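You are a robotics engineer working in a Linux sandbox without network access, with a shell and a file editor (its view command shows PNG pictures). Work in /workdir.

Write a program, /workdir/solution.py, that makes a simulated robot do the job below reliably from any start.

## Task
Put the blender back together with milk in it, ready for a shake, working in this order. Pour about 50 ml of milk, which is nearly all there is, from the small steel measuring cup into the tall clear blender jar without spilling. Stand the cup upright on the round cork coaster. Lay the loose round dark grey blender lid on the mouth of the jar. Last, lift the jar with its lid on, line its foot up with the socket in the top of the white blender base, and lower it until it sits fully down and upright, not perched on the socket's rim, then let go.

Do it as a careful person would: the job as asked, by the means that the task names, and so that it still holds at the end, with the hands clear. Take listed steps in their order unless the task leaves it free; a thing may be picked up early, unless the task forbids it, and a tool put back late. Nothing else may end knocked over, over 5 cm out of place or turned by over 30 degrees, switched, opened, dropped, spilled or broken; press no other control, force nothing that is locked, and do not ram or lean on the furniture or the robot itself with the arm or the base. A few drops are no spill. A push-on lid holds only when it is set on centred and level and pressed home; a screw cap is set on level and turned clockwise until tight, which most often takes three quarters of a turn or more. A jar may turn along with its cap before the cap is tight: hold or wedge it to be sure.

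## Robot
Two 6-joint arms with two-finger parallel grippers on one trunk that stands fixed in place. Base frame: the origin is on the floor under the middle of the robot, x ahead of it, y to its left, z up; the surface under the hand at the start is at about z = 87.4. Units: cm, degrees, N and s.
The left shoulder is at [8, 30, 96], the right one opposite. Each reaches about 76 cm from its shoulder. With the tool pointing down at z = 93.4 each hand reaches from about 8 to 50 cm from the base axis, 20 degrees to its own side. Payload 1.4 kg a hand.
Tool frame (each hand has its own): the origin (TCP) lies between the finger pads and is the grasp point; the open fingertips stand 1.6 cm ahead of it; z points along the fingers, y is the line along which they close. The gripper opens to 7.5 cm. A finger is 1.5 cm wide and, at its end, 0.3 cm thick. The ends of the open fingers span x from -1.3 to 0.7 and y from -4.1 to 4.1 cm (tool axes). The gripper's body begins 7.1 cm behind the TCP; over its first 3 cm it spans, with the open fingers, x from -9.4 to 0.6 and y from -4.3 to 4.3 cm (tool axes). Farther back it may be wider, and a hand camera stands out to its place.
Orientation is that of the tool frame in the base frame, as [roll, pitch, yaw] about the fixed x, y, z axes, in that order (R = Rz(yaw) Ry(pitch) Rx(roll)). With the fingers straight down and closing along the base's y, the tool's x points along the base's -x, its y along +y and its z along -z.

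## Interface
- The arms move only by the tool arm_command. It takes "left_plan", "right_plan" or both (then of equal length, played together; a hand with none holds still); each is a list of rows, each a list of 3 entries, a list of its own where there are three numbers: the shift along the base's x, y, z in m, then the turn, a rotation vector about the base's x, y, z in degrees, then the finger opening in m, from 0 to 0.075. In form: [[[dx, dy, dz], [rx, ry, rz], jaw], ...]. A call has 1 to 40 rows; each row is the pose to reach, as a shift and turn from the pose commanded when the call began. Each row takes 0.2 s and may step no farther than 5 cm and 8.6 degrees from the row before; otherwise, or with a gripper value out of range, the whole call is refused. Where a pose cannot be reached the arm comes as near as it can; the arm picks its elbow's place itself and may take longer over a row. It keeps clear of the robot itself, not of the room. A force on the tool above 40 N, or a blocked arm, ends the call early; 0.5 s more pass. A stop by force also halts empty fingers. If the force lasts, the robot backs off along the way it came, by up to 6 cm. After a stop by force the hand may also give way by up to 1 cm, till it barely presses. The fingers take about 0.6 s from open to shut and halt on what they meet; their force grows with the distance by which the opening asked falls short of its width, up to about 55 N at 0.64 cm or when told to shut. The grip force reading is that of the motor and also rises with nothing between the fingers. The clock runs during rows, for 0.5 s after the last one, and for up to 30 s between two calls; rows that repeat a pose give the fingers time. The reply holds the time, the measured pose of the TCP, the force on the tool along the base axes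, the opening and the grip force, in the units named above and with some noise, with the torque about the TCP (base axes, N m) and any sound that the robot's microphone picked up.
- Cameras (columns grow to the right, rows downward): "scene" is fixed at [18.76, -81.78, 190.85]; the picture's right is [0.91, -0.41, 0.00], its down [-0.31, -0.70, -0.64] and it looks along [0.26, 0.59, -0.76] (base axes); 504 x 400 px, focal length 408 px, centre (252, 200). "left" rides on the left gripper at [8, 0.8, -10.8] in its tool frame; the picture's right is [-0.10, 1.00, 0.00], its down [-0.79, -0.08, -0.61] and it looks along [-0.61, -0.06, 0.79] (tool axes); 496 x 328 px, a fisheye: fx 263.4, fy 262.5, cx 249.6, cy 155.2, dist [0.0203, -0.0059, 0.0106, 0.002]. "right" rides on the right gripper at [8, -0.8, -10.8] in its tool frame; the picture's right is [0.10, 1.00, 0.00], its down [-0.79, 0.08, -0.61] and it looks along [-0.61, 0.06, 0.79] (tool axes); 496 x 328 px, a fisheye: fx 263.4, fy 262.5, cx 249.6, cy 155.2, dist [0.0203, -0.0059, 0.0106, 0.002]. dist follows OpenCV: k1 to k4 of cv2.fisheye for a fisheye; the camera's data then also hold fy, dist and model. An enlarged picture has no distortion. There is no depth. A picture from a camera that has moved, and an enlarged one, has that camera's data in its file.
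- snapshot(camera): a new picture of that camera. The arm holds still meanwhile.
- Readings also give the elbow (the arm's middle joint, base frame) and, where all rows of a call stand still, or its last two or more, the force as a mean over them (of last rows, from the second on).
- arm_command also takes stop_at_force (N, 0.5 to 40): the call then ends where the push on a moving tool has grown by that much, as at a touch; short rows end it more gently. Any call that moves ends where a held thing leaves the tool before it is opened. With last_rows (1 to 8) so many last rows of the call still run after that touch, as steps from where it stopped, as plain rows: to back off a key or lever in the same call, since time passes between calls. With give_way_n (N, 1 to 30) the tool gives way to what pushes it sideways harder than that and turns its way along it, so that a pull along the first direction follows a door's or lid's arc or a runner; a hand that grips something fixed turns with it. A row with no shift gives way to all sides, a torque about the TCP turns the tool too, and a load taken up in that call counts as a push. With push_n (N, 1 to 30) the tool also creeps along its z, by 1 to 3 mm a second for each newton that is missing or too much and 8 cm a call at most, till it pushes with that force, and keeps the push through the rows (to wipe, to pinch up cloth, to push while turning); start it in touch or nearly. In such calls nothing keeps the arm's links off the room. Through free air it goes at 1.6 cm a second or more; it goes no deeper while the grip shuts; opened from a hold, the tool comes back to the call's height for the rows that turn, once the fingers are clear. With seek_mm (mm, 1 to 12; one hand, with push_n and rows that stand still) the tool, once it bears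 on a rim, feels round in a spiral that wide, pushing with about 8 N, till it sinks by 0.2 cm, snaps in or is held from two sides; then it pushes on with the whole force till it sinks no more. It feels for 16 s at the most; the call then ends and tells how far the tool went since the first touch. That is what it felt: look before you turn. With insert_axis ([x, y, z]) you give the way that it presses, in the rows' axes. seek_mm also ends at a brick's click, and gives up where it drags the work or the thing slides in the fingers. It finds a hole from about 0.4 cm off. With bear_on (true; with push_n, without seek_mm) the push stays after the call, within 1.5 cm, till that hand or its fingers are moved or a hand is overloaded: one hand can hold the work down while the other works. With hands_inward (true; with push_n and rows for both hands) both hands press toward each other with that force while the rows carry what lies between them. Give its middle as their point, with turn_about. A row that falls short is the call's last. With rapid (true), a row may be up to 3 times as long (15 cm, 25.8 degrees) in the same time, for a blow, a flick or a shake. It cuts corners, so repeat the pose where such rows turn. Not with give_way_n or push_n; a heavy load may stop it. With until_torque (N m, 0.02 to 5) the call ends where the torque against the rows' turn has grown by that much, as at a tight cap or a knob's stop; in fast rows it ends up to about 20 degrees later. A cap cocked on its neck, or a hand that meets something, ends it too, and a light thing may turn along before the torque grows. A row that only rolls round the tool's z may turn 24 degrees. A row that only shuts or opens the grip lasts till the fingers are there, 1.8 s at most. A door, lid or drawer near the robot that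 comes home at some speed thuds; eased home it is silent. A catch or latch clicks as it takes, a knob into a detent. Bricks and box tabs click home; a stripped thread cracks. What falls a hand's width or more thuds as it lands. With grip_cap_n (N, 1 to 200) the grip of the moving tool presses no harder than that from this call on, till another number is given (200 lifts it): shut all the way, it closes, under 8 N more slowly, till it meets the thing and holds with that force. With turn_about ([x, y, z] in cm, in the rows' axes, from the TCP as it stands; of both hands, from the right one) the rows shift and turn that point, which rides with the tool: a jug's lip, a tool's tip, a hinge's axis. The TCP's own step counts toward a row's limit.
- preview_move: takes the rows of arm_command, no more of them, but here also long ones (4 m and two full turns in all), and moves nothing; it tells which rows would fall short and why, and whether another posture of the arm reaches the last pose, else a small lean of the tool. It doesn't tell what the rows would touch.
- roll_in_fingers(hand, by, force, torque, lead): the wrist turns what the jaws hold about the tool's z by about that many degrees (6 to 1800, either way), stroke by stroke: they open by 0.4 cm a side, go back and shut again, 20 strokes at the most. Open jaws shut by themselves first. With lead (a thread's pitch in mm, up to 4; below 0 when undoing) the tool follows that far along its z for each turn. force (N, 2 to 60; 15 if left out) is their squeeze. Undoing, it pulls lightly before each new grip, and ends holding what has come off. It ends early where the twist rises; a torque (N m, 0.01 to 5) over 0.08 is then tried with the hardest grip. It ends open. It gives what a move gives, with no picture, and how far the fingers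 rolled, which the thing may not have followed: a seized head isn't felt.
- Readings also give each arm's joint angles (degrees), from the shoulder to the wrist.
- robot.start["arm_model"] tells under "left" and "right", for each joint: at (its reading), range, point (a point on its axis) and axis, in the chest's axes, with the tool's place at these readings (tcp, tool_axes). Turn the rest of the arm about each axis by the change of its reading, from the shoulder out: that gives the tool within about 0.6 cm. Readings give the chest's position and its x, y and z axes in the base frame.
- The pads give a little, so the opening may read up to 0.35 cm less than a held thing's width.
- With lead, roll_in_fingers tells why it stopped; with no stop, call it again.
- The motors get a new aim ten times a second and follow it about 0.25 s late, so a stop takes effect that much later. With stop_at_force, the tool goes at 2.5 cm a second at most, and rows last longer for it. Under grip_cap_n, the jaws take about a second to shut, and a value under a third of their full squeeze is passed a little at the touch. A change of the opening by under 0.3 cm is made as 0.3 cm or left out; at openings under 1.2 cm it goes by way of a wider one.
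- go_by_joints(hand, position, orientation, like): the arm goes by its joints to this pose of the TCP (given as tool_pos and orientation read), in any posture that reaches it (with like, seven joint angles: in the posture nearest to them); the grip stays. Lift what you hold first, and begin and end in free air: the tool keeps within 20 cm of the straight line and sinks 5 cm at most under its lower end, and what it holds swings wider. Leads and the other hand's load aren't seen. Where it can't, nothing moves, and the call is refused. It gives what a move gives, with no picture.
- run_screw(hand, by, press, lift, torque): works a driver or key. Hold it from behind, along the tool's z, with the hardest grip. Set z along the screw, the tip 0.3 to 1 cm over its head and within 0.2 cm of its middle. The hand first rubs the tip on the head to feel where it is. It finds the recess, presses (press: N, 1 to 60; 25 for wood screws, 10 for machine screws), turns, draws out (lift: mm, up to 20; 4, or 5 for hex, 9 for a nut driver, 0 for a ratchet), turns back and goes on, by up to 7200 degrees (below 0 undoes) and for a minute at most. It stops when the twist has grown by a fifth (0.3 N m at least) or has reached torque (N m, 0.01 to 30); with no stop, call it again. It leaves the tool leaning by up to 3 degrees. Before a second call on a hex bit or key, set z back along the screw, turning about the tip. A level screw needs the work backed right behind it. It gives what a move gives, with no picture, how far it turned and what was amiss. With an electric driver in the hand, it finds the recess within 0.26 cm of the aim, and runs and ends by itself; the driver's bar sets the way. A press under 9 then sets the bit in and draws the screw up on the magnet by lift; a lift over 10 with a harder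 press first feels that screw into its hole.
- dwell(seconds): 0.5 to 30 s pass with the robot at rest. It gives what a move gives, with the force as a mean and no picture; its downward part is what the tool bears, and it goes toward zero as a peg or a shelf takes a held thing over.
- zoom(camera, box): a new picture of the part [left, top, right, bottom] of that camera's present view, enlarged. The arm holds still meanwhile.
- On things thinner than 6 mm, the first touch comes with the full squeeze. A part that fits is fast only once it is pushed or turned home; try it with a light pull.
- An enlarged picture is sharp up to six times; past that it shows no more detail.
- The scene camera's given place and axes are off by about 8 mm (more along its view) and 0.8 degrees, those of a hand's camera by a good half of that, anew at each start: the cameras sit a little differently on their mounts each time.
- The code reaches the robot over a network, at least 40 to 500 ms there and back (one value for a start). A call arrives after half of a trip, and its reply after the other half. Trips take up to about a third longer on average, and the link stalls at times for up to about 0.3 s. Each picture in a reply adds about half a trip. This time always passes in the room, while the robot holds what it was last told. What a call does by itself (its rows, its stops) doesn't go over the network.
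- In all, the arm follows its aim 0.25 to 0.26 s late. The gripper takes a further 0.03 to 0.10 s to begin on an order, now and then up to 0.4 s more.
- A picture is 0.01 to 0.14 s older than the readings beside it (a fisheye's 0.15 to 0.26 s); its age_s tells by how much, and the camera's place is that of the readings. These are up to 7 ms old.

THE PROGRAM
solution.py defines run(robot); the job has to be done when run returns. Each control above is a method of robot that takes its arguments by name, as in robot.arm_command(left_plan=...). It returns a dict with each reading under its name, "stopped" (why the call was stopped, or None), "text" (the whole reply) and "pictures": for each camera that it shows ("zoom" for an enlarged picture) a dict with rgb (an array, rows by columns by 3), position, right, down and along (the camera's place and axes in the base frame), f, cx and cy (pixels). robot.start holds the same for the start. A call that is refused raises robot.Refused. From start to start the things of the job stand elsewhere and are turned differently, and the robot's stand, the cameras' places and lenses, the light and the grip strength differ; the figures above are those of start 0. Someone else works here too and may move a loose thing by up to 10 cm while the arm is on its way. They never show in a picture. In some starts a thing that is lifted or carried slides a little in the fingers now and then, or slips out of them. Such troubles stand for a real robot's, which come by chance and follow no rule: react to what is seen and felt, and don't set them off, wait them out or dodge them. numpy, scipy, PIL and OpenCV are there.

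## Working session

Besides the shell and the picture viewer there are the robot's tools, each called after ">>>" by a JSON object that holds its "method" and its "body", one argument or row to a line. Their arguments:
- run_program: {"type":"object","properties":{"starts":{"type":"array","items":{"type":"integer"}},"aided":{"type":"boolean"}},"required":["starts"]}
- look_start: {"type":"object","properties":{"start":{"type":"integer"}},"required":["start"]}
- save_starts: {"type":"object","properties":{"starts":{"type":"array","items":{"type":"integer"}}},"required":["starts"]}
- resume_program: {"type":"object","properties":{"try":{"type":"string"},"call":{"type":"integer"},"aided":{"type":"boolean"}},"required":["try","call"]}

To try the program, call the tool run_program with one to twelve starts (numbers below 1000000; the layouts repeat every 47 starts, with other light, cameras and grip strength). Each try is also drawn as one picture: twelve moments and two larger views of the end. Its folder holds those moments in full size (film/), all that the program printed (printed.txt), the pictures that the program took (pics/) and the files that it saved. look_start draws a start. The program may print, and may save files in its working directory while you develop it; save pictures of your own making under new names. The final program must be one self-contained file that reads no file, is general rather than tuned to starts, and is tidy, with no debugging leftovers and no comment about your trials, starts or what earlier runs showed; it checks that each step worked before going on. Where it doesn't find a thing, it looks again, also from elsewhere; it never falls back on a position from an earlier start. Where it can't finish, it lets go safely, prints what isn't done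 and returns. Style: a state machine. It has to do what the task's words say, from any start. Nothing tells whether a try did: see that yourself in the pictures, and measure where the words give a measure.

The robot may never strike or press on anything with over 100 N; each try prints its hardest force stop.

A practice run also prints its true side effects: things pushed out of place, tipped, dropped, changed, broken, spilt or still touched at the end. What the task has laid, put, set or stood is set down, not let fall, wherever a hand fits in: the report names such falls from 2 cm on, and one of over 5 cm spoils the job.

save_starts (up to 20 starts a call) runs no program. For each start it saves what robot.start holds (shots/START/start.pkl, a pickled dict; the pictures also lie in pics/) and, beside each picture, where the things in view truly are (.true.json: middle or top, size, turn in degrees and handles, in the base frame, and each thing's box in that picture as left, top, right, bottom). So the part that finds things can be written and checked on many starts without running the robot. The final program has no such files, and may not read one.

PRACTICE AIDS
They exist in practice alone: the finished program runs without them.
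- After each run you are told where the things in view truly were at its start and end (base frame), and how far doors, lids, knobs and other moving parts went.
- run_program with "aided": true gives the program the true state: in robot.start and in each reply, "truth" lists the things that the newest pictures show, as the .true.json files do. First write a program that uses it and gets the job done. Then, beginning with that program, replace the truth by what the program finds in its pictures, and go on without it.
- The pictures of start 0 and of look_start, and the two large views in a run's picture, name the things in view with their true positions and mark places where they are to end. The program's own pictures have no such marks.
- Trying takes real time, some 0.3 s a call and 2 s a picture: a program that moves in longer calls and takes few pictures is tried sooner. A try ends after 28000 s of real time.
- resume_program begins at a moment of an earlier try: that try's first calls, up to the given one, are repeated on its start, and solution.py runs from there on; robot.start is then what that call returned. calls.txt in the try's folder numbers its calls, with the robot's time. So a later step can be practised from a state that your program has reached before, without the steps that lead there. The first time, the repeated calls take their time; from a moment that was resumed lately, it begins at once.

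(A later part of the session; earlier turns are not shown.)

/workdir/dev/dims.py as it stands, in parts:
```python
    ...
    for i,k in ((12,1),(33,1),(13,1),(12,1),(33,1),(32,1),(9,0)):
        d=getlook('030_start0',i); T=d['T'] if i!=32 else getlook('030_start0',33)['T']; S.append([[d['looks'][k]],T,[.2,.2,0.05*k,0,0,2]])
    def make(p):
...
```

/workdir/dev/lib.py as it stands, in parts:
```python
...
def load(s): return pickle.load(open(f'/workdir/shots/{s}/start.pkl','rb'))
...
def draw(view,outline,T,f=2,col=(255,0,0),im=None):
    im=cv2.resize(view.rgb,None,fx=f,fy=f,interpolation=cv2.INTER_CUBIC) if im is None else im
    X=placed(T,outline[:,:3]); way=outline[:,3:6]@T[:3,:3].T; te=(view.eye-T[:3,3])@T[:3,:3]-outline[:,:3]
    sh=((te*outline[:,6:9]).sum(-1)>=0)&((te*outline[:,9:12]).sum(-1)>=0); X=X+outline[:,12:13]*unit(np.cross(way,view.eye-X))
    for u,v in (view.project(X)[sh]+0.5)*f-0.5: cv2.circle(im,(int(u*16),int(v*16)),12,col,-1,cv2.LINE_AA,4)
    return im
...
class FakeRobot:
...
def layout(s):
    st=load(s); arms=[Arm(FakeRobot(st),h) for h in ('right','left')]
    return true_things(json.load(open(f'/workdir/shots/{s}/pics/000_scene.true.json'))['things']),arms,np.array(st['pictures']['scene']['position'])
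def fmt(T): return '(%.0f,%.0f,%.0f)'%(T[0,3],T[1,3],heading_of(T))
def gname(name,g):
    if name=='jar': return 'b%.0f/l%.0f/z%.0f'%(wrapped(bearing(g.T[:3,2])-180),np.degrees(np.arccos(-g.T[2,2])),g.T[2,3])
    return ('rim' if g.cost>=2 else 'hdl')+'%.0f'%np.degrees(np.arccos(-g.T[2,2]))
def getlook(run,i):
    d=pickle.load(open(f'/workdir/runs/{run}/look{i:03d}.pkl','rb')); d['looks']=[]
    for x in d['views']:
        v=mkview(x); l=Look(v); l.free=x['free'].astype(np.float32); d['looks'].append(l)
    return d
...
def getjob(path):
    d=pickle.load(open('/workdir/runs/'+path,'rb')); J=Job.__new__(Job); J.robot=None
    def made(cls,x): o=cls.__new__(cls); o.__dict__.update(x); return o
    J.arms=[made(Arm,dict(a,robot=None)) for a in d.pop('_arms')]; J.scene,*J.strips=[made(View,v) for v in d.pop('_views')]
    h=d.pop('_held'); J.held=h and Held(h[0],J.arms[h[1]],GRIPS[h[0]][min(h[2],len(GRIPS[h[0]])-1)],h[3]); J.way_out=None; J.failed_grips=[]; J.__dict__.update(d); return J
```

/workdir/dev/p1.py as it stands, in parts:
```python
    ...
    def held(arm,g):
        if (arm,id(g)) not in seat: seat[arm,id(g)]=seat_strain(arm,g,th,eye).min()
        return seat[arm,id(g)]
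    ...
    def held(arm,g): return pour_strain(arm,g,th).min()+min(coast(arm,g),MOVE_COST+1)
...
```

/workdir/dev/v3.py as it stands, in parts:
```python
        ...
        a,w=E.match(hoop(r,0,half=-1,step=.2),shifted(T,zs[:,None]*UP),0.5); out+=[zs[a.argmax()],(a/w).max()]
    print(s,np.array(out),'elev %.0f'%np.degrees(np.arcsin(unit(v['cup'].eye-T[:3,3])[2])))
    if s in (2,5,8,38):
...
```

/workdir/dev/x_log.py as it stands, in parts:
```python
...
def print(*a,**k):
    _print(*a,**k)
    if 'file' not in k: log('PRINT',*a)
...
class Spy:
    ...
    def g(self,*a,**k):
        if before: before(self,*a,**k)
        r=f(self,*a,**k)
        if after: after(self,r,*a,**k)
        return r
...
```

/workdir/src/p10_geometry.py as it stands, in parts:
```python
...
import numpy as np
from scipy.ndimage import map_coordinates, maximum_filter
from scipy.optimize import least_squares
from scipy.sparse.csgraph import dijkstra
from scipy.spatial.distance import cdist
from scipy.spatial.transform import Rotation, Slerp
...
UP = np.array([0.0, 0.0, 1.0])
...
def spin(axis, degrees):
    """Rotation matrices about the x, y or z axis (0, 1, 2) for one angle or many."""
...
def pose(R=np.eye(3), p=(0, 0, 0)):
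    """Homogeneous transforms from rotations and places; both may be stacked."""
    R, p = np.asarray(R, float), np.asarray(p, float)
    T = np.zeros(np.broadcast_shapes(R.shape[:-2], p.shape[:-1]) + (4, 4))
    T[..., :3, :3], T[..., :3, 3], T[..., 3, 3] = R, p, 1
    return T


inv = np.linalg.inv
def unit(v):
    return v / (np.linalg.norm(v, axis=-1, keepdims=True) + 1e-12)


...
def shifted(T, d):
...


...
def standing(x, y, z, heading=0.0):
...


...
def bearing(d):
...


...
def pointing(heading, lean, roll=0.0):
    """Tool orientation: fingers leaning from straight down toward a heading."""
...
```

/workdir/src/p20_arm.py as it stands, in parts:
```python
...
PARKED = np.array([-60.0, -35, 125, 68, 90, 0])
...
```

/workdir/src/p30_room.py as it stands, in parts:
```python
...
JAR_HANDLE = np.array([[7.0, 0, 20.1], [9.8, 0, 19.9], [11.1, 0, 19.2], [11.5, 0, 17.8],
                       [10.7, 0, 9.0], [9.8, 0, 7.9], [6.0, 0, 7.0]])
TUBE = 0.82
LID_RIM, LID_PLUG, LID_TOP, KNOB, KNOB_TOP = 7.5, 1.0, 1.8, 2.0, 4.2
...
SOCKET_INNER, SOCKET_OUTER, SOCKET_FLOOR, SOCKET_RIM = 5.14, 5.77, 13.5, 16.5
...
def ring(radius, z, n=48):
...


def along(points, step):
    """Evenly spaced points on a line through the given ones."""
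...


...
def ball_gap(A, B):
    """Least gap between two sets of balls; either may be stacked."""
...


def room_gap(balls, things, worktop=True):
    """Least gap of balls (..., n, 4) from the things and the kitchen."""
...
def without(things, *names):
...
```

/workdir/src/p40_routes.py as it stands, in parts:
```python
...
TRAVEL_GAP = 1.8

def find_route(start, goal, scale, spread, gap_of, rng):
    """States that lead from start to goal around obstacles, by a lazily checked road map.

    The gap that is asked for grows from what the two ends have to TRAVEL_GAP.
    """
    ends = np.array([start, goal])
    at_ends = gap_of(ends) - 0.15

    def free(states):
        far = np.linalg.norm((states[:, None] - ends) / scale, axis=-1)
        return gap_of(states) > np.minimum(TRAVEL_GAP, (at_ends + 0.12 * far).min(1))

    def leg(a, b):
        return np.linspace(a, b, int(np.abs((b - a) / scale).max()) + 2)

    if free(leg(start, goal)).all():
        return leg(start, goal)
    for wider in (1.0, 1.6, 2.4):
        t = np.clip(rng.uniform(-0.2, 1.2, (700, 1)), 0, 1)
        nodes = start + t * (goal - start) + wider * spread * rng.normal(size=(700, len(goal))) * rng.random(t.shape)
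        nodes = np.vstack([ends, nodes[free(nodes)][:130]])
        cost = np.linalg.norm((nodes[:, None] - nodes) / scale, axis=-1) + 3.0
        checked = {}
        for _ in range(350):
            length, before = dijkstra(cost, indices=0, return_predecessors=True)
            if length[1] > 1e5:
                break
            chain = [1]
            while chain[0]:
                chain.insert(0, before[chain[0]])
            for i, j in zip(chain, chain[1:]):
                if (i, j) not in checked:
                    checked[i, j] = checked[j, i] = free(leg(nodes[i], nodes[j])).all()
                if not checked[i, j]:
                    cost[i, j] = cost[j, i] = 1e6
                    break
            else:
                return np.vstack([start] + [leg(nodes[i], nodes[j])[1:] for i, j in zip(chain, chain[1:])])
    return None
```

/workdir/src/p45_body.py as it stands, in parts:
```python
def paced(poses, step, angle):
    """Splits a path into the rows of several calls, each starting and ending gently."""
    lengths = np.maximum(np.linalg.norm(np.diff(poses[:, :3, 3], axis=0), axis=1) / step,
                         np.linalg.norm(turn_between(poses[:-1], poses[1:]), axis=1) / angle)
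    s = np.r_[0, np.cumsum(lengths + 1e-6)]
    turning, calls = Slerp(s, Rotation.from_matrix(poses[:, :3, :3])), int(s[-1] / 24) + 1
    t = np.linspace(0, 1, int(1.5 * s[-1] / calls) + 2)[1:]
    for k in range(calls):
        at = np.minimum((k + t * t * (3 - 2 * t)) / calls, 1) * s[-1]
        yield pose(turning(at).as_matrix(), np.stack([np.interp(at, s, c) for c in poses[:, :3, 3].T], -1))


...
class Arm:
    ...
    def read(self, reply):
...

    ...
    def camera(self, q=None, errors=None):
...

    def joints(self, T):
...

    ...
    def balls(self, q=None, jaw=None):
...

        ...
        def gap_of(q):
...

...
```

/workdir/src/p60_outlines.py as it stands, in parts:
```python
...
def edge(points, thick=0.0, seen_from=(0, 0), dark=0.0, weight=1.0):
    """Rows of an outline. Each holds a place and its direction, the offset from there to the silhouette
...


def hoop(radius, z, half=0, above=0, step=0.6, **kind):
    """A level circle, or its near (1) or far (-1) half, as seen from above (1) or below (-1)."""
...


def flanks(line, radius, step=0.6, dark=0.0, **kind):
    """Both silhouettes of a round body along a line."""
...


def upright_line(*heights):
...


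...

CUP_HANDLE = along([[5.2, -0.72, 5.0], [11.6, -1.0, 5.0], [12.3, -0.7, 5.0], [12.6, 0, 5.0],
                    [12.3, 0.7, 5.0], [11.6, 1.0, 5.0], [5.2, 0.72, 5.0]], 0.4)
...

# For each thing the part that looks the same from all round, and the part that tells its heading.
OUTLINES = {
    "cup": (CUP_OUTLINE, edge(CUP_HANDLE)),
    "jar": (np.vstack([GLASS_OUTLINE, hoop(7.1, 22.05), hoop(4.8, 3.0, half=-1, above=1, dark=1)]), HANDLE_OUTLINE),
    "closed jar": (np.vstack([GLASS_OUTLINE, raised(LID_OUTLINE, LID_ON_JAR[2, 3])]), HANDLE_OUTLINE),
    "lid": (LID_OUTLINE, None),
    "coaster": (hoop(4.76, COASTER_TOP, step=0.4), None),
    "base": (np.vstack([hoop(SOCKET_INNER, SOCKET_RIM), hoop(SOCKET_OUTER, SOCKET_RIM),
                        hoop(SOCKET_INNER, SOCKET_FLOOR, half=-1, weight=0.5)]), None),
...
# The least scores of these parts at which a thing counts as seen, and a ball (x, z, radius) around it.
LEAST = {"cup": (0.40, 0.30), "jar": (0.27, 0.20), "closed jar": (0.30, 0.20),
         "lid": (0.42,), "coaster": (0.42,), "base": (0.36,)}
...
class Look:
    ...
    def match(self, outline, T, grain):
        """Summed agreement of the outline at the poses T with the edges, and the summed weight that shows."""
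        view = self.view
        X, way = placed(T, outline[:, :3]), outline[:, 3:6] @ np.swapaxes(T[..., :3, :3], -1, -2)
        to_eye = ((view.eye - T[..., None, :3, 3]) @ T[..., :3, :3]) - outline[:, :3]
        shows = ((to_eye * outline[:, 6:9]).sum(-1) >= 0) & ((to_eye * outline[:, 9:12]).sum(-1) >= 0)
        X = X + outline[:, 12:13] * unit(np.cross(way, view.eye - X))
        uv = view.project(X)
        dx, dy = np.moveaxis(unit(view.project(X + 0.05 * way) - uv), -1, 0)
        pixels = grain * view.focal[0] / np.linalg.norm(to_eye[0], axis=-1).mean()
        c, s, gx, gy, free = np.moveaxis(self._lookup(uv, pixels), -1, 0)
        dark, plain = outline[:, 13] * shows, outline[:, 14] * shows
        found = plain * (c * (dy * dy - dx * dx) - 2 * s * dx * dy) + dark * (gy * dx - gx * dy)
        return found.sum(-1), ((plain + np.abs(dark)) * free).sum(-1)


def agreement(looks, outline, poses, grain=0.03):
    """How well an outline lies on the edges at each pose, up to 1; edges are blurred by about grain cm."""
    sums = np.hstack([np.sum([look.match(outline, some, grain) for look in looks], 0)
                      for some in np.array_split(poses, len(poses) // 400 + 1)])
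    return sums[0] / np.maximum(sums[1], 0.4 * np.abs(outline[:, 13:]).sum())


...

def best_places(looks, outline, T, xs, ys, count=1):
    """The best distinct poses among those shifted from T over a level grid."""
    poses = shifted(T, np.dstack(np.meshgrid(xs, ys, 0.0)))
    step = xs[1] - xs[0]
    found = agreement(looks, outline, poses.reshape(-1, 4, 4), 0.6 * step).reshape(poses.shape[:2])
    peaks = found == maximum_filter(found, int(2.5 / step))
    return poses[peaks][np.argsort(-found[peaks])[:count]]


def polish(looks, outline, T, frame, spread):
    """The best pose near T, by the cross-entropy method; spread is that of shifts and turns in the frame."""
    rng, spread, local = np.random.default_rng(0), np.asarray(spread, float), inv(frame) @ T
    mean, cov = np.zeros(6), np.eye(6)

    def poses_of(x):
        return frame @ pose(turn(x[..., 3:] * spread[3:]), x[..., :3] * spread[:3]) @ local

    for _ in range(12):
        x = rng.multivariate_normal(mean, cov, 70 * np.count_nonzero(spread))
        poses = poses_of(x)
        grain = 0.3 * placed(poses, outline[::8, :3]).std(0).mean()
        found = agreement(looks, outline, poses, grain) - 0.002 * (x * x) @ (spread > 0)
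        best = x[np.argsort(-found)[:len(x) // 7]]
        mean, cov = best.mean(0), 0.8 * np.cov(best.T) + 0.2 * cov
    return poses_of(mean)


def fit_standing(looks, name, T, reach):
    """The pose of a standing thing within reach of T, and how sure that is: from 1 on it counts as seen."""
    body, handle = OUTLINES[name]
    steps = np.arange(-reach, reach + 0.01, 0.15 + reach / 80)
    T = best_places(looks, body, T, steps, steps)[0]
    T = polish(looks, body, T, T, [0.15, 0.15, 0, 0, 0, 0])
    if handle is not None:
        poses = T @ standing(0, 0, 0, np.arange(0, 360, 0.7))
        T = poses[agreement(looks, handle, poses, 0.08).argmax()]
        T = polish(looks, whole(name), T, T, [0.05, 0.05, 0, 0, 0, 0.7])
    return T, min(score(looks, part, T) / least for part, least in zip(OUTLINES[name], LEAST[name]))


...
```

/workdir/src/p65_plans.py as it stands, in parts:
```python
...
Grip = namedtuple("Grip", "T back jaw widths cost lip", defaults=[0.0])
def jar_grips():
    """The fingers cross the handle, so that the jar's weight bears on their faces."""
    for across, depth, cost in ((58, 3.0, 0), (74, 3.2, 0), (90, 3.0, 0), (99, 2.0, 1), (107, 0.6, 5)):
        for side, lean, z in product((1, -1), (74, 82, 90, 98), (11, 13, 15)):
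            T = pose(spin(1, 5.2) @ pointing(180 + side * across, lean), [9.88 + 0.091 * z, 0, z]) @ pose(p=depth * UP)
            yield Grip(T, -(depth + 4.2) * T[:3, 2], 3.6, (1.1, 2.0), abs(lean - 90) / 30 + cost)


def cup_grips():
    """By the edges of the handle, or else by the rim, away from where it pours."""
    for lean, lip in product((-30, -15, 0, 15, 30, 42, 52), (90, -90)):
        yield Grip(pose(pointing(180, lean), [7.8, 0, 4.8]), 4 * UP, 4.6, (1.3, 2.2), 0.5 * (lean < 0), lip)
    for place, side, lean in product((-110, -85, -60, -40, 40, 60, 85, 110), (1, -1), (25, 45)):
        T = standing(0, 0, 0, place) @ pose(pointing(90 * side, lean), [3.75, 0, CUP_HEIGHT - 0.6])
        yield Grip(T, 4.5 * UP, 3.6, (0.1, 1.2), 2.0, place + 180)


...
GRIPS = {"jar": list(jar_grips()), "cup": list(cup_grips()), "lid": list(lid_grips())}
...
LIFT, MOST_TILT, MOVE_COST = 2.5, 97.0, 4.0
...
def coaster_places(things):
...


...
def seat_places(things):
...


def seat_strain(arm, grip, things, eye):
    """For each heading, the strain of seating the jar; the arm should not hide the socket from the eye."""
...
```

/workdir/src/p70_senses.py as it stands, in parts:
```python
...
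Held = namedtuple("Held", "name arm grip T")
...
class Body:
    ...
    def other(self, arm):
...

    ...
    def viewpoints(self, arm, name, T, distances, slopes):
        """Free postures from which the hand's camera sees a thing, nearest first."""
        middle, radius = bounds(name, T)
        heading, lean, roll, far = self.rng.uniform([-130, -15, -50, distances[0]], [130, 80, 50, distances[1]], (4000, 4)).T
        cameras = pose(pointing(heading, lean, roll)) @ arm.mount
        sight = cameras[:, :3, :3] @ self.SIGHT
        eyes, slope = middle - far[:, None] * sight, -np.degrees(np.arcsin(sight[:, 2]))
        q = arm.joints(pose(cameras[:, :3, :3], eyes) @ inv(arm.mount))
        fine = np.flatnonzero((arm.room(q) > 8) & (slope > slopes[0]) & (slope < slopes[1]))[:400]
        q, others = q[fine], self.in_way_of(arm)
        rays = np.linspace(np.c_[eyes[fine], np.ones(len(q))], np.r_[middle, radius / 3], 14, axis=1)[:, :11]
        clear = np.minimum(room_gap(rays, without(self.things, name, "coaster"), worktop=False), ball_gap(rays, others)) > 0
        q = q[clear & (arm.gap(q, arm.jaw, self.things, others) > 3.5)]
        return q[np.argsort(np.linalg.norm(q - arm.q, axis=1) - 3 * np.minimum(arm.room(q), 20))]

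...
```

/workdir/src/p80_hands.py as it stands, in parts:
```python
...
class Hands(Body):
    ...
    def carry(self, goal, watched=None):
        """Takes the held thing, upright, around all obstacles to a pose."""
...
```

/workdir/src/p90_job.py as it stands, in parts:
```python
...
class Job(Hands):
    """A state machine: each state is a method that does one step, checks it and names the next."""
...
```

```bash
cd /workdir; python - <<'E'
p='src/p40_routes.py'; s=open(p).read()
i=s.index("def find_route"); j=s.index("def paced")
s=s[:i]+'''def find_route(start, goal, scale, spread, gap_of, rng):
    """States that lead from start to goal around obstacles, with up to two corners; or None.

    The gap that is asked for grows from what the two ends have to TRAVEL_GAP.
    """
    ends = np.array([start, goal])
    at_ends = gap_of(ends) - 0.2

    def length(steps):
        return np.linalg.norm(steps / scale, axis=-1)

    def free(states):
        flat = states.reshape(-1, len(goal))
        asked = np.minimum(TRAVEL_GAP, (at_ends + 0.08 * length(flat[:, None] - ends)).min(1))
        gaps = np.concatenate([gap_of(some) for some in np.array_split(flat, len(flat) // 600 + 1)])
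        return (gaps > asked).reshape(states.shape[:-1])

    def first_free(routes):
        for corners in routes:
            legs = [np.linspace(a, b, int(np.abs((b - a) / scale).max()) + 2)[1:] for a, b in zip(corners, corners[1:])]
            if free(np.vstack(legs)).all():
                return np.vstack([start] + legs)
        return None

    def likely(a, b):
        return free(np.linspace(a, b, 11, axis=-2)[:, 1:-1]).all(-1)

    found = first_free([ends])
    for wider in (0.6, 1.0, 1.6, 2.4, 1.0):
        if found is not None:
            break
        share = np.clip(rng.uniform(-0.3, 1.3, (300, 1)) + rng.normal(0, 0.4, (300, len(goal))), 0, 1)
        nodes = start + share * (goal - start) + wider * spread * rng.normal(size=share.shape) * rng.random((300, 1))
        nodes = np.vstack([ends, nodes[free(nodes)][:110]])
        pairs = np.array(list(product(nodes[likely(start, nodes)], nodes[likely(nodes, goal)])) + [ends])
        a, b = pairs[:, 0], pairs[:, 1]
        pairs = pairs[np.argsort((length(a - start) + length(b - a) + length(goal - b)) * rng.uniform(1, 1.25, len(a)))[:250]]
        found = first_free([start, a, b, goal] for a, b in pairs[likely(pairs[:, 0], pairs[:, 1])][:30])
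    return found


'''+s[j:]
open(p,'w').write(s)
p='src/p10_geometry.py'; s=open(p).read()
s=s.replace("from scipy.ndimage import map_coordinates, maximum_filter","from scipy.ndimage import maximum_filter").replace("from scipy.sparse.csgraph import dijkstra\n","")
open(p,'w').write(s)

p='src/p65_plans.py'; s=open(p).read()
i=s.index("    for across, depth, cost in"); j=s.index("def cup_grips")
s=s[:i]+'''    for across, depth, cost in ((58, 2.7, 0), (74, 2.7, 0), (90, 2.5, 0.3), (99, 1.7, 1), (106, 0.5, 5)):
        for side, (lean, z) in product((1, -1), ((83, 10.8), (90, 11.2), (90, 12.6), (97, 13.8), (104, 14.8))):
            T = pose(spin(1, 5.2) @ pointing(180 + side * across, lean), [9.88 + 0.091 * z, 0, z]) @ pose(p=depth * UP)
            yield Grip(T, -(depth + 4.2) * T[:3, 2], 3.6, (1.1, 1.7), cost + abs(lean - 93) / 20)


'''+s[j:]
s=s.replace("[7.8, 0, 4.8]","[7.8, 0, 4.9]")
open(p,'w').write(s)

p='src/p60_outlines.py'; s=open(p).read()
i=s.index("CUP_HANDLE = along"); j=s.index("# For each thing the part")
s=s[:i]+'''CUP_HANDLE = along([[5.0, -0.7, 5.1], [11.45, -1.0, 5.1], [12.15, -0.7, 5.1], [12.45, 0, 5.1],
                    [12.15, 0.7, 5.1], [11.45, 1.0, 5.1], [5.0, 0.7, 5.1]], 0.35)
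CUP_OUTLINE = np.vstack([hoop(3.82, 5.08, step=0.35, thick=-0.09), hoop(3.82, 5.08, step=0.5, thick=0.1, weight=0.5),
                         hoop(3.52, 0.12, half=1, weight=0.7), flanks(upright_line(0.6, 4.6), [3.56, 3.79], weight=0.7)])
FOOT_OUTLINE = np.vstack([hoop(4.76, 0, half=1, above=1, dark=1, step=0.4), flanks(upright_line(0.2, 2.2), 4.78, 0.4, dark=1),
                          hoop(4.84, 3.15, half=1, weight=0.5), hoop(5.6, 4.5, half=1, weight=0.5)])
GLASS_OUTLINE = np.vstack([FOOT_OUTLINE, flanks(upright_line(5.5, 21.5), [5.84, 7.18])])
HANDLE_OUTLINE = flanks(JAR_HANDLE, TUBE, 0.4)
LID_OUTLINE = np.vstack([hoop(7.4, 1.69, half=-1, above=1, dark=1), hoop(7.4, 1.69, half=1),
                         hoop(7.3, 0.86, half=1, weight=0.7), hoop(7.3, 0.86, half=-1, above=-1, dark=-1),
                         hoop(1.98, 4.28, above=1, step=0.4), hoop(1.98, 1.76, half=1, above=1, step=0.4),
                         flanks(upright_line(2.0, 4.1), KNOB, 0.4, seen_from=(0, UP))])
SOCKET_OUTLINE = np.vstack([hoop(SOCKET_INNER, SOCKET_RIM), hoop(SOCKET_OUTER, SOCKET_RIM),
                            hoop(SOCKET_INNER, SOCKET_FLOOR, half=-1, weight=0.5),
                            flanks(upright_line(SOCKET_FLOOR + 0.4, SOCKET_RIM), SOCKET_OUTER, 0.4)])

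'''+s[j:]
i=s.index('    "base": (np.vstack([hoop(SOCKET_INNER'); j=s.index("}\n",i)
s=s[:i]+'    "base": (SOCKET_OUTLINE, None),\n'+s[j:]
s=s.replace('"closed jar": (0.30, 0.20)','"closed jar": (0.36, 0.20)').replace('"cup": (0.40, 0.30)','"cup": (0.36, 0.30)')
s=s.replace('''        X = X + outline[:, 12:13] * unit(np.cross(way, view.eye - X))
''','''        aside, thick = np.cross(way, view.eye - X), outline[:, 12:13]
        X = X + thick * aside / np.sqrt(np.maximum((aside * aside).sum(-1, keepdims=True) - thick * thick, 1))
''')
i=s.index("def agreement("); j=s.index("def best_places")
s=s[:i]+'''def matched(looks, outline, poses, grain):
    """For each pose the agreement and the weight that shows, both as shares of the whole outline."""
    sums = [np.sum([look.match(outline, some, grain) for look in looks], 0)
            for some in np.array_split(poses, len(poses) // 400 + 1)]
    return np.hstack(sums) / np.abs(outline[:, 13:]).sum()


def agreement(looks, outline, poses, grain=0.03):
    """How well an outline lies on the edges at each pose, up to 1; edges are blurred by about grain cm."""
    found, showing = matched(looks, outline, poses, grain)
    return found / np.maximum(showing, 0.3)


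def score(looks, outline, T):
    return agreement(looks, outline, T[None])[0]


def share_seen(looks, outline, T):
    return matched(looks, outline, T[None], 0.03)[1, 0]


'''+s[j:]
s=s.replace("found = agreement(looks, outline, poses, grain) - 0.002 * (x * x) @ (spread > 0)","found = matched(looks, outline, poses, grain)[0] - 0.002 * (x * x) @ (spread > 0)")
s=s.replace("poses[agreement(looks, handle, poses, 0.08).argmax()]","poses[matched(looks, handle, poses, 0.08)[0].argmax()]")
open(p,'w').write(s)

p='src/p70_senses.py'; s=open(p).read()
s=s.replace('''        rays = np.linspace(np.c_[eyes[fine], np.ones(len(q))], np.r_[middle, radius / 3], 14, axis=1)[:, :11]
        clear = np.minimum(room_gap(rays, without(self.things, name, "coaster"), worktop=False), ball_gap(rays, others)) > 0
''','''        rays = np.linspace(np.c_[eyes[fine], np.ones(len(q))], np.r_[middle, radius / 2], 14, axis=1)[:, :11]
        clear = np.minimum(room_gap(rays, without(self.things, name, "coaster"), worktop=False),
                           ball_gap(rays, self.other(arm).balls())) > 0
''')
s=s.replace("(4000, 4)","(8000, 4)").replace("[:400]","[:600]")
open(p,'w').write(s)
p='dev/lib.py'; s=open(p).read()
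s=s.replace("X=X+outline[:,12:13]*unit(np.cross(way,view.eye-X))","c=np.cross(way,view.eye-X); X=X+outline[:,12:13]*c/np.sqrt(np.maximum((c*c).sum(-1,keepdims=True)-outline[:,12:13]**2,1))")
open(p,'w').write(s)
E
cd dev; cat > h1.py <<'E'
from lib import *
import warnings; warnings.simplefilter('ignore')
J=getjob('030_start0/state110.pkl'); arm=J.held.arm; J.travel=lambda arm,path,*a: print('route',len(path)); 
goal=shifted(coaster_places(J.things)[14],LIFT*UP)
for k in range(4): t=time.time(); J.carry(goal); print('%.1fs'%(time.time()-t))
for s in range(0,47,2):
    th,arms,eye=layout(s); J=Job(FakeRobot(load(s))); th=without(th,'jar','lid'); th['cup']=coaster_places(th)[14]; J.things=th; L,R=J.arms; L.q=PARKED; R.width=1.4; out=[]
    for side in (1,-1):
        c=[(seat_strain(R,g,th,eye),g) for g in GRIPS['jar'] if np.sign(g.T[1,2])==side]; c,g=min(c,key=lambda x:x[0].min())
        T=shifted(seat_places(th)[c.argmin()],4*UP); R.q=R.joints(T@g.T); J.held=Held('closed jar',R,g,inv(g.T))
        q=J.viewpoints(L,'base',th['base'],(22,50),(8,35)); out+=[gname('jar',g),'%.1f'%c.min(),len(q)]
        if len(q): e=L.camera(q[0])[:3,3]-T[:3,3]; out+=[e.round()]
    print(s,th['base'][:2,3],*out)
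E
python h1.py
python - <<'E'
from lib import *
for i in (12,33):
    d=getlook('030_start0',i); T,sure=fit_standing(d['looks'],'cup',d['T'],0.5); print(fmt(T),sure,[score([l],OUTLINES['cup'][0],T) for l in d['looks']])
    for l in d['looks']:
        Tl=polish([l],OUTLINES['cup'][0],T,T,[.1,.1,0,0,0,0]); lv=np.arange(0,3,.02); out=[]
        for r in (3.4,3.5,3.6,3.7):
            a=agreement([l],edge(ring(r,0,120)[36:85]),standing(Tl[0,3],Tl[1,3],Tl[2,3]+lv,bearing(l.view.eye-T[:3,3]))); out.append((r,round(lv[a.argmax()],2),round(a.max(),2)))
        print('  elev %.0f'%np.degrees(np.arcsin(unit(l.view.eye-T[:3,3])[2])),(Tl-T)[:2,3],np.array(out).ravel())
E
```

```text
(54,-33,-173) 1.6309271467904622 [np.float64(0.7264453210445437), np.float64(0.5927606405111151)]
  elev 59 [ 0.02 -0.01] [3.4  2.34 0.68 3.5  2.16 0.72 3.6  2.   0.71 3.7  1.8  0.67]
  elev 42 [0.12 0.01] [3.4  1.98 0.43 3.5  1.88 0.41 3.6  1.84 0.38 3.7  1.74 0.39]
(46,17,-150) 1.7402422981117516 [np.float64(0.665910834143567), np.float64(0.7264616202340066)]
  elev 44 [ 0.01 -0.29] [3.4  1.1  0.53 3.5  0.98 0.53 3.6  0.9  0.5  3.7  0.82 0.48]
  elev 43 [-0.04 -0.01] [3.4  0.9  0.4  3.5  0.78 0.38 3.6  0.72 0.4  3.7  0.64 0.37]Traceback (most recent call last):
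  File "<stdin>", line 2, in <module>
ValueError: substring not found
Traceback (most recent call last):
  File "/workdir/dev/h1.py", line 5, in <module>
    for k in range(4): t=time.time(); J.carry(goal); print('%.1fs'%(time.time()-t))
                                      ~~~~~~~^^^^^^
  File "<string>", line 1378, in carry
lib.Trouble: there is no free way for the cup
```

```bash
cd /workdir; wc -l src/* dev/*.py dev/*.sh; cat src/p10_geometry.py src/p20_arm.py
```

```text
   119 src/p10_geometry.py
    92 src/p20_arm.py
   123 src/p30_room.py
    46 src/p40_routes.py
   158 src/p45_body.py
   142 src/p50_camera.py
    32 src/p55_calibration.py
   193 src/p60_outlines.py
   154 src/p65_plans.py
   203 src/p70_senses.py
   164 src/p80_hands.py
   210 src/p90_job.py
    15 dev/a1.py
    24 dev/a2.py
    38 dev/a3.py
    17 dev/a4.py
    24 dev/a5.py
    34 dev/b1.py
    26 dev/b2.py
    28 dev/b3.py
    67 dev/cal0.py
    35 dev/dims.py
     7 dev/e1.py
    43 dev/e2.py
    36 dev/e3.py
    10 dev/e4.py
    19 dev/e5.py
    19 dev/e6.py
    17 dev/e7.py
    14 dev/e8.py
    24 dev/e9.py
    13 dev/h1.py
    49 dev/kin.py
    47 dev/lib.py
     9 dev/mont.py
    39 dev/mot.py
    35 dev/p1.py
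     9 dev/show.py
     7 dev/sl.py
    11 dev/summ.py
     5 dev/t0.py
     5 dev/t1.py
    18 dev/t2.py
    12 dev/t3.py
    22 dev/t4.py
    18 dev/v1.py
    18 dev/v2.py
    11 dev/v3.py
    12 dev/v4.py
    89 dev/vis0.py
    49 dev/x_aid.py
    14 dev/x_common.py
    81 dev/x_log.py
     2 dev/mk.sh
  2708 total
from collections import namedtuple
from itertools import product

import cv2
import numpy as np
from scipy.ndimage import map_coordinates, maximum_filter
from scipy.optimize import least_squares
from scipy.sparse.csgraph import dijkstra
from scipy.spatial.distance import cdist
from scipy.spatial.transform import Rotation, Slerp

# ---------------------------------------------------------------- geometry

UP = np.array([0.0, 0.0, 1.0])


class Trouble(Exception):
    """A step did not work; the state machine decides what follows."""


def spin(axis, degrees):
    """Rotation matrices about the x, y or z axis (0, 1, 2) for one angle or many."""
    a = np.radians(np.asarray(degrees, float))
    i, j = (axis + 1) % 3, (axis + 2) % 3
    R = np.zeros(a.shape + (3, 3))
    R[..., axis, axis] = 1
    R[..., i, i] = R[..., j, j] = np.cos(a)
    R[..., j, i] = np.sin(a)
    R[..., i, j] = -np.sin(a)
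    return R


def pose(R=np.eye(3), p=(0, 0, 0)):
    """Homogeneous transforms from rotations and places; both may be stacked."""
    R, p = np.asarray(R, float), np.asarray(p, float)
    T = np.zeros(np.broadcast_shapes(R.shape[:-2], p.shape[:-1]) + (4, 4))
    T[..., :3, :3], T[..., :3, 3], T[..., 3, 3] = R, p, 1
    return T


inv = np.linalg.inv


def unit(v):
    return v / (np.linalg.norm(v, axis=-1, keepdims=True) + 1e-12)


def turn(vector):
    return Rotation.from_rotvec(vector, degrees=True).as_matrix()


def turn_between(A, B):
    """Rotation vector (degrees, fixed axes) that leads from pose A to pose B."""
    R = B[..., :3, :3] @ np.swapaxes(A[..., :3, :3], -1, -2)
    return Rotation.from_matrix(R).as_rotvec(degrees=True)


def nudge(T, x):
    """T shifted by x[:3] and turned about its own origin by x[3:6], in fixed axes."""
    return pose(turn(x[3:6]) @ T[:3, :3], T[:3, 3] + x[:3])


def shifted(T, d):
    return pose(T[..., :3, :3], T[..., :3, 3] + d)


def placed(T, points):
    """Points (n, 3) of the frame T (or of many frames) in the outer frame."""
    return np.asarray(points, float) @ np.swapaxes(T[..., :3, :3], -1, -2) + T[..., None, :3, 3]


def standing(x, y, z, heading=0.0):
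    return pose(spin(2, heading), np.stack(np.broadcast_arrays(x, y, z), -1))


def heading_of(T):
    return np.degrees(np.arctan2(T[..., 1, 0], T[..., 0, 0]))


def bearing(d):
    return np.degrees(np.arctan2(d[..., 1], d[..., 0]))


def tilt_of(T):
    return np.degrees(np.arccos(np.clip(T[..., 2, 2], -1, 1)))


def upright(T):
    """T turned about its origin by the least angle that makes its z vertical."""
    return pose(turn(unit(np.cross(T[:3, 2], UP)) * tilt_of(T)) @ T[:3, :3], T[:3, 3])


def wrapped(degrees):
    return (degrees + 180) % 360 - 180


def apart(A, B):
    """Level distance between the origins of two poses."""
    return np.linalg.norm(A[..., :2, 3] - B[..., :2, 3], axis=-1)


def between(A, B, step=1.0, angle=3.0):
    """Poses from A to B, both included, on a straight line with an even turn."""
    d, w = B[:3, 3] - A[:3, 3], turn_between(A, B)
    n = int(max(np.linalg.norm(d) / step, np.linalg.norm(w) / angle)) + 2
    t = np.linspace(0, 1, n)[:, None]
    return pose(turn(t * w) @ A[:3, :3], A[:3, 3] + t * d)


def through(poses, step=1.0, angle=3.0):
    legs = [between(A, B, step, angle)[1:] for A, B in zip(poses, poses[1:])]
    return np.concatenate([np.asarray(poses[0])[None]] + legs)


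def pointing(heading, lean, roll=0.0):
    """Tool orientation: fingers leaning from straight down toward a heading."""
    return spin(2, heading) @ spin(1, 180 - np.asarray(lean)) @ spin(2, roll)


# ---------------------------------------------------------------- the arms

SIDE = {"left": 1.0, "right": -1.0}
OTHER = {"left": "right", "right": "left"}
UPPER_ARM, FOREARM, FOREARM_BEND, WRIST = 26.40, 25.22, 13.77, 7.41
TOOL = np.array([4.41, 0.0, 16.62])
JOINT_LOW = np.array([-148.0, -88, 2, -88, 2, -118])
JOINT_HIGH = np.array([173.0, 118, 175, 88, 178, 118])
PARKED = np.array([-60.0, -35, 125, 68, 90, 0])
WIDE = 7.5


def arm_root(hand):
    return np.array([6.0, 30.0 * SIDE[hand], 96.0])


def link_frames(hand, q):
    """Frames of upper arm, forearm, wrist and tool for joint angles (..., 6)."""
    s, q = SIDE[hand], np.asarray(q, float)
    swing = spin(2, -s * q[..., 0])
    upper = pose(swing @ spin(1, q[..., 1]), arm_root(hand) + 2 * swing[..., 0])
    fore = upper @ pose(spin(1, q[..., 2]), UPPER_ARM * UP)
    wrist = fore @ pose(spin(1, q[..., 3]), spin(1, -FOREARM_BEND) @ (FOREARM * UP))
    flange = pose(spin(0, s * (90 - q[..., 4])) @ spin(2, -s * q[..., 5]), WRIST * UP)
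    return upper, fore, wrist, wrist @ flange @ pose(p=TOOL)


def forward(hand, q):
    return link_frames(hand, q)[3]


def inverse(hand, T):
    """Joint angles (elbow up) for tool poses; NaN where the arm is too short."""
    s, R = SIDE[hand], T[..., :3, :3]
    w = T[..., :3, 3] - R @ TOOL - arm_root(hand)
    swing = bearing(w)
    M = spin(2, -swing) @ R
    pitch = (np.arctan2(M[..., 0, 2], M[..., 2, 2]) + 0.5) % (2 * np.pi) - 0.5
    N = spin(1, -np.degrees(pitch)) @ M
    yaw = np.degrees(np.arctan2(-N[..., 1, 2], N[..., 2, 2]))
    roll = np.degrees(np.arctan2(-N[..., 0, 1], N[..., 0, 0]))
    out = np.hypot(w[..., 0], w[..., 1]) - 2 - WRIST * np.sin(pitch)
    high = w[..., 2] - WRIST * np.cos(pitch)
    c = (out ** 2 + high ** 2 - UPPER_ARM ** 2 - FOREARM ** 2) / (2 * UPPER_ARM * FOREARM)
    bend = np.arccos(np.where(np.abs(c) <= 1, c, np.nan))
    inner = np.arctan2(FOREARM * np.sin(bend), UPPER_ARM + FOREARM * np.cos(bend))
    shoulder = np.degrees(np.arctan2(out, high) - inner)
    elbow = np.degrees(bend) + FOREARM_BEND
    return np.stack([-s * swing, shoulder, elbow, np.degrees(pitch) - shoulder - elbow,
                     90 - s * yaw, -s * roll], -1)


def joint_room(q):
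    """Degrees to the nearest joint stop, stretched elbow or wrist lock."""
    low = JOINT_LOW + [0, 0, 32, 0, 5, 0]
    high = JOINT_HIGH - [0, 0, 0, 0, 5, 0]
    return np.nan_to_num(np.minimum(q - low, high - q).min(-1), nan=-99.0)


# Balls (x, y, z, radius) that cover each link in its own frame.
UPPER_BALLS = np.array([[0, 0, z, 4.0] for z in (9, 14, 19)] + [[0, 0, 26.4, 5.5]])
FORE_BALLS = np.array([[-6, 0, z, 4.2] for z in (2, 7, 12, 16, 20)])
WRIST_BALLS = np.array([[0, 0, 0, 4.4], [-5.2, 0, 7, 4.2], [-7.6, 0, 7, 4.5], [-5, 0, 3, 3.4]])
PALM_BALLS = np.array(
    [[-4.4, 0, z, 3.4] for z in (-18, -15.5, -13, -10.5)]
    + [[x, y, -7.6, 1.6] for x in (-8.4, -4.4, -0.4) for y in (-3.2, 0, 3.2)]
    + [[-8.6, 0, -9.3, 2.0]] + [[x, 0, -12.3, 1.1] for x in (0.5, 2.5, 4.5, 6.5)])
FINGER_BALLS = np.array(
    [[0.3, 0.15, 1.2, 0.4], [-0.8, 0.15, 1.1, 0.4], [0.3, 0.2, 0.1, 0.45], [-1.2, 0.2, 0.0, 0.45],
     [0.2, 0.3, -1.0, 0.55], [-1.7, 0.3, -1.1, 0.55], [0.0, 0.4, -2.2, 0.7], [-2.4, 0.4, -2.3, 0.7],
     [-0.2, 0.7, -3.6, 0.9], [-3.6, 0.6, -3.6, 0.9], [-0.3, 1.1, -5.1, 1.1], [0.0, 1.7, -6.3, 0.9],
     [-3.0, 1.0, -5.5, 1.3], [-5.5, 0.8, -5.0, 1.1], [-7.8, 0.8, -6.0, 1.1]])
FINGER_BALLS = np.vstack([FINGER_BALLS, FINGER_BALLS * [1, -1, 1, 1]])


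def moved_balls(T, balls):
    centres = placed(T, balls[:, :3])
    return np.concatenate([centres, np.broadcast_to(balls[:, 3:], centres.shape[:-1] + (1,))], -1)


def hand_balls(hand, jaw):
    fingers = FINGER_BALLS + np.sign(FINGER_BALLS[:, 1:2]) * [0, jaw / 2, 0, 0]
    return np.vstack([fingers, PALM_BALLS, [8.7, 0.8 * SIDE[hand], -11.9, 1.8]])


def arm_balls(hand, q, jaw):
    """All balls of an arm; those of the fingers come first."""
    upper, fore, wrist, tool = link_frames(hand, q)
    return np.concatenate([moved_balls(tool, hand_balls(hand, jaw)), moved_balls(wrist, WRIST_BALLS),
                           moved_balls(fore, FORE_BALLS), moved_balls(upper, UPPER_BALLS)], -2)
```

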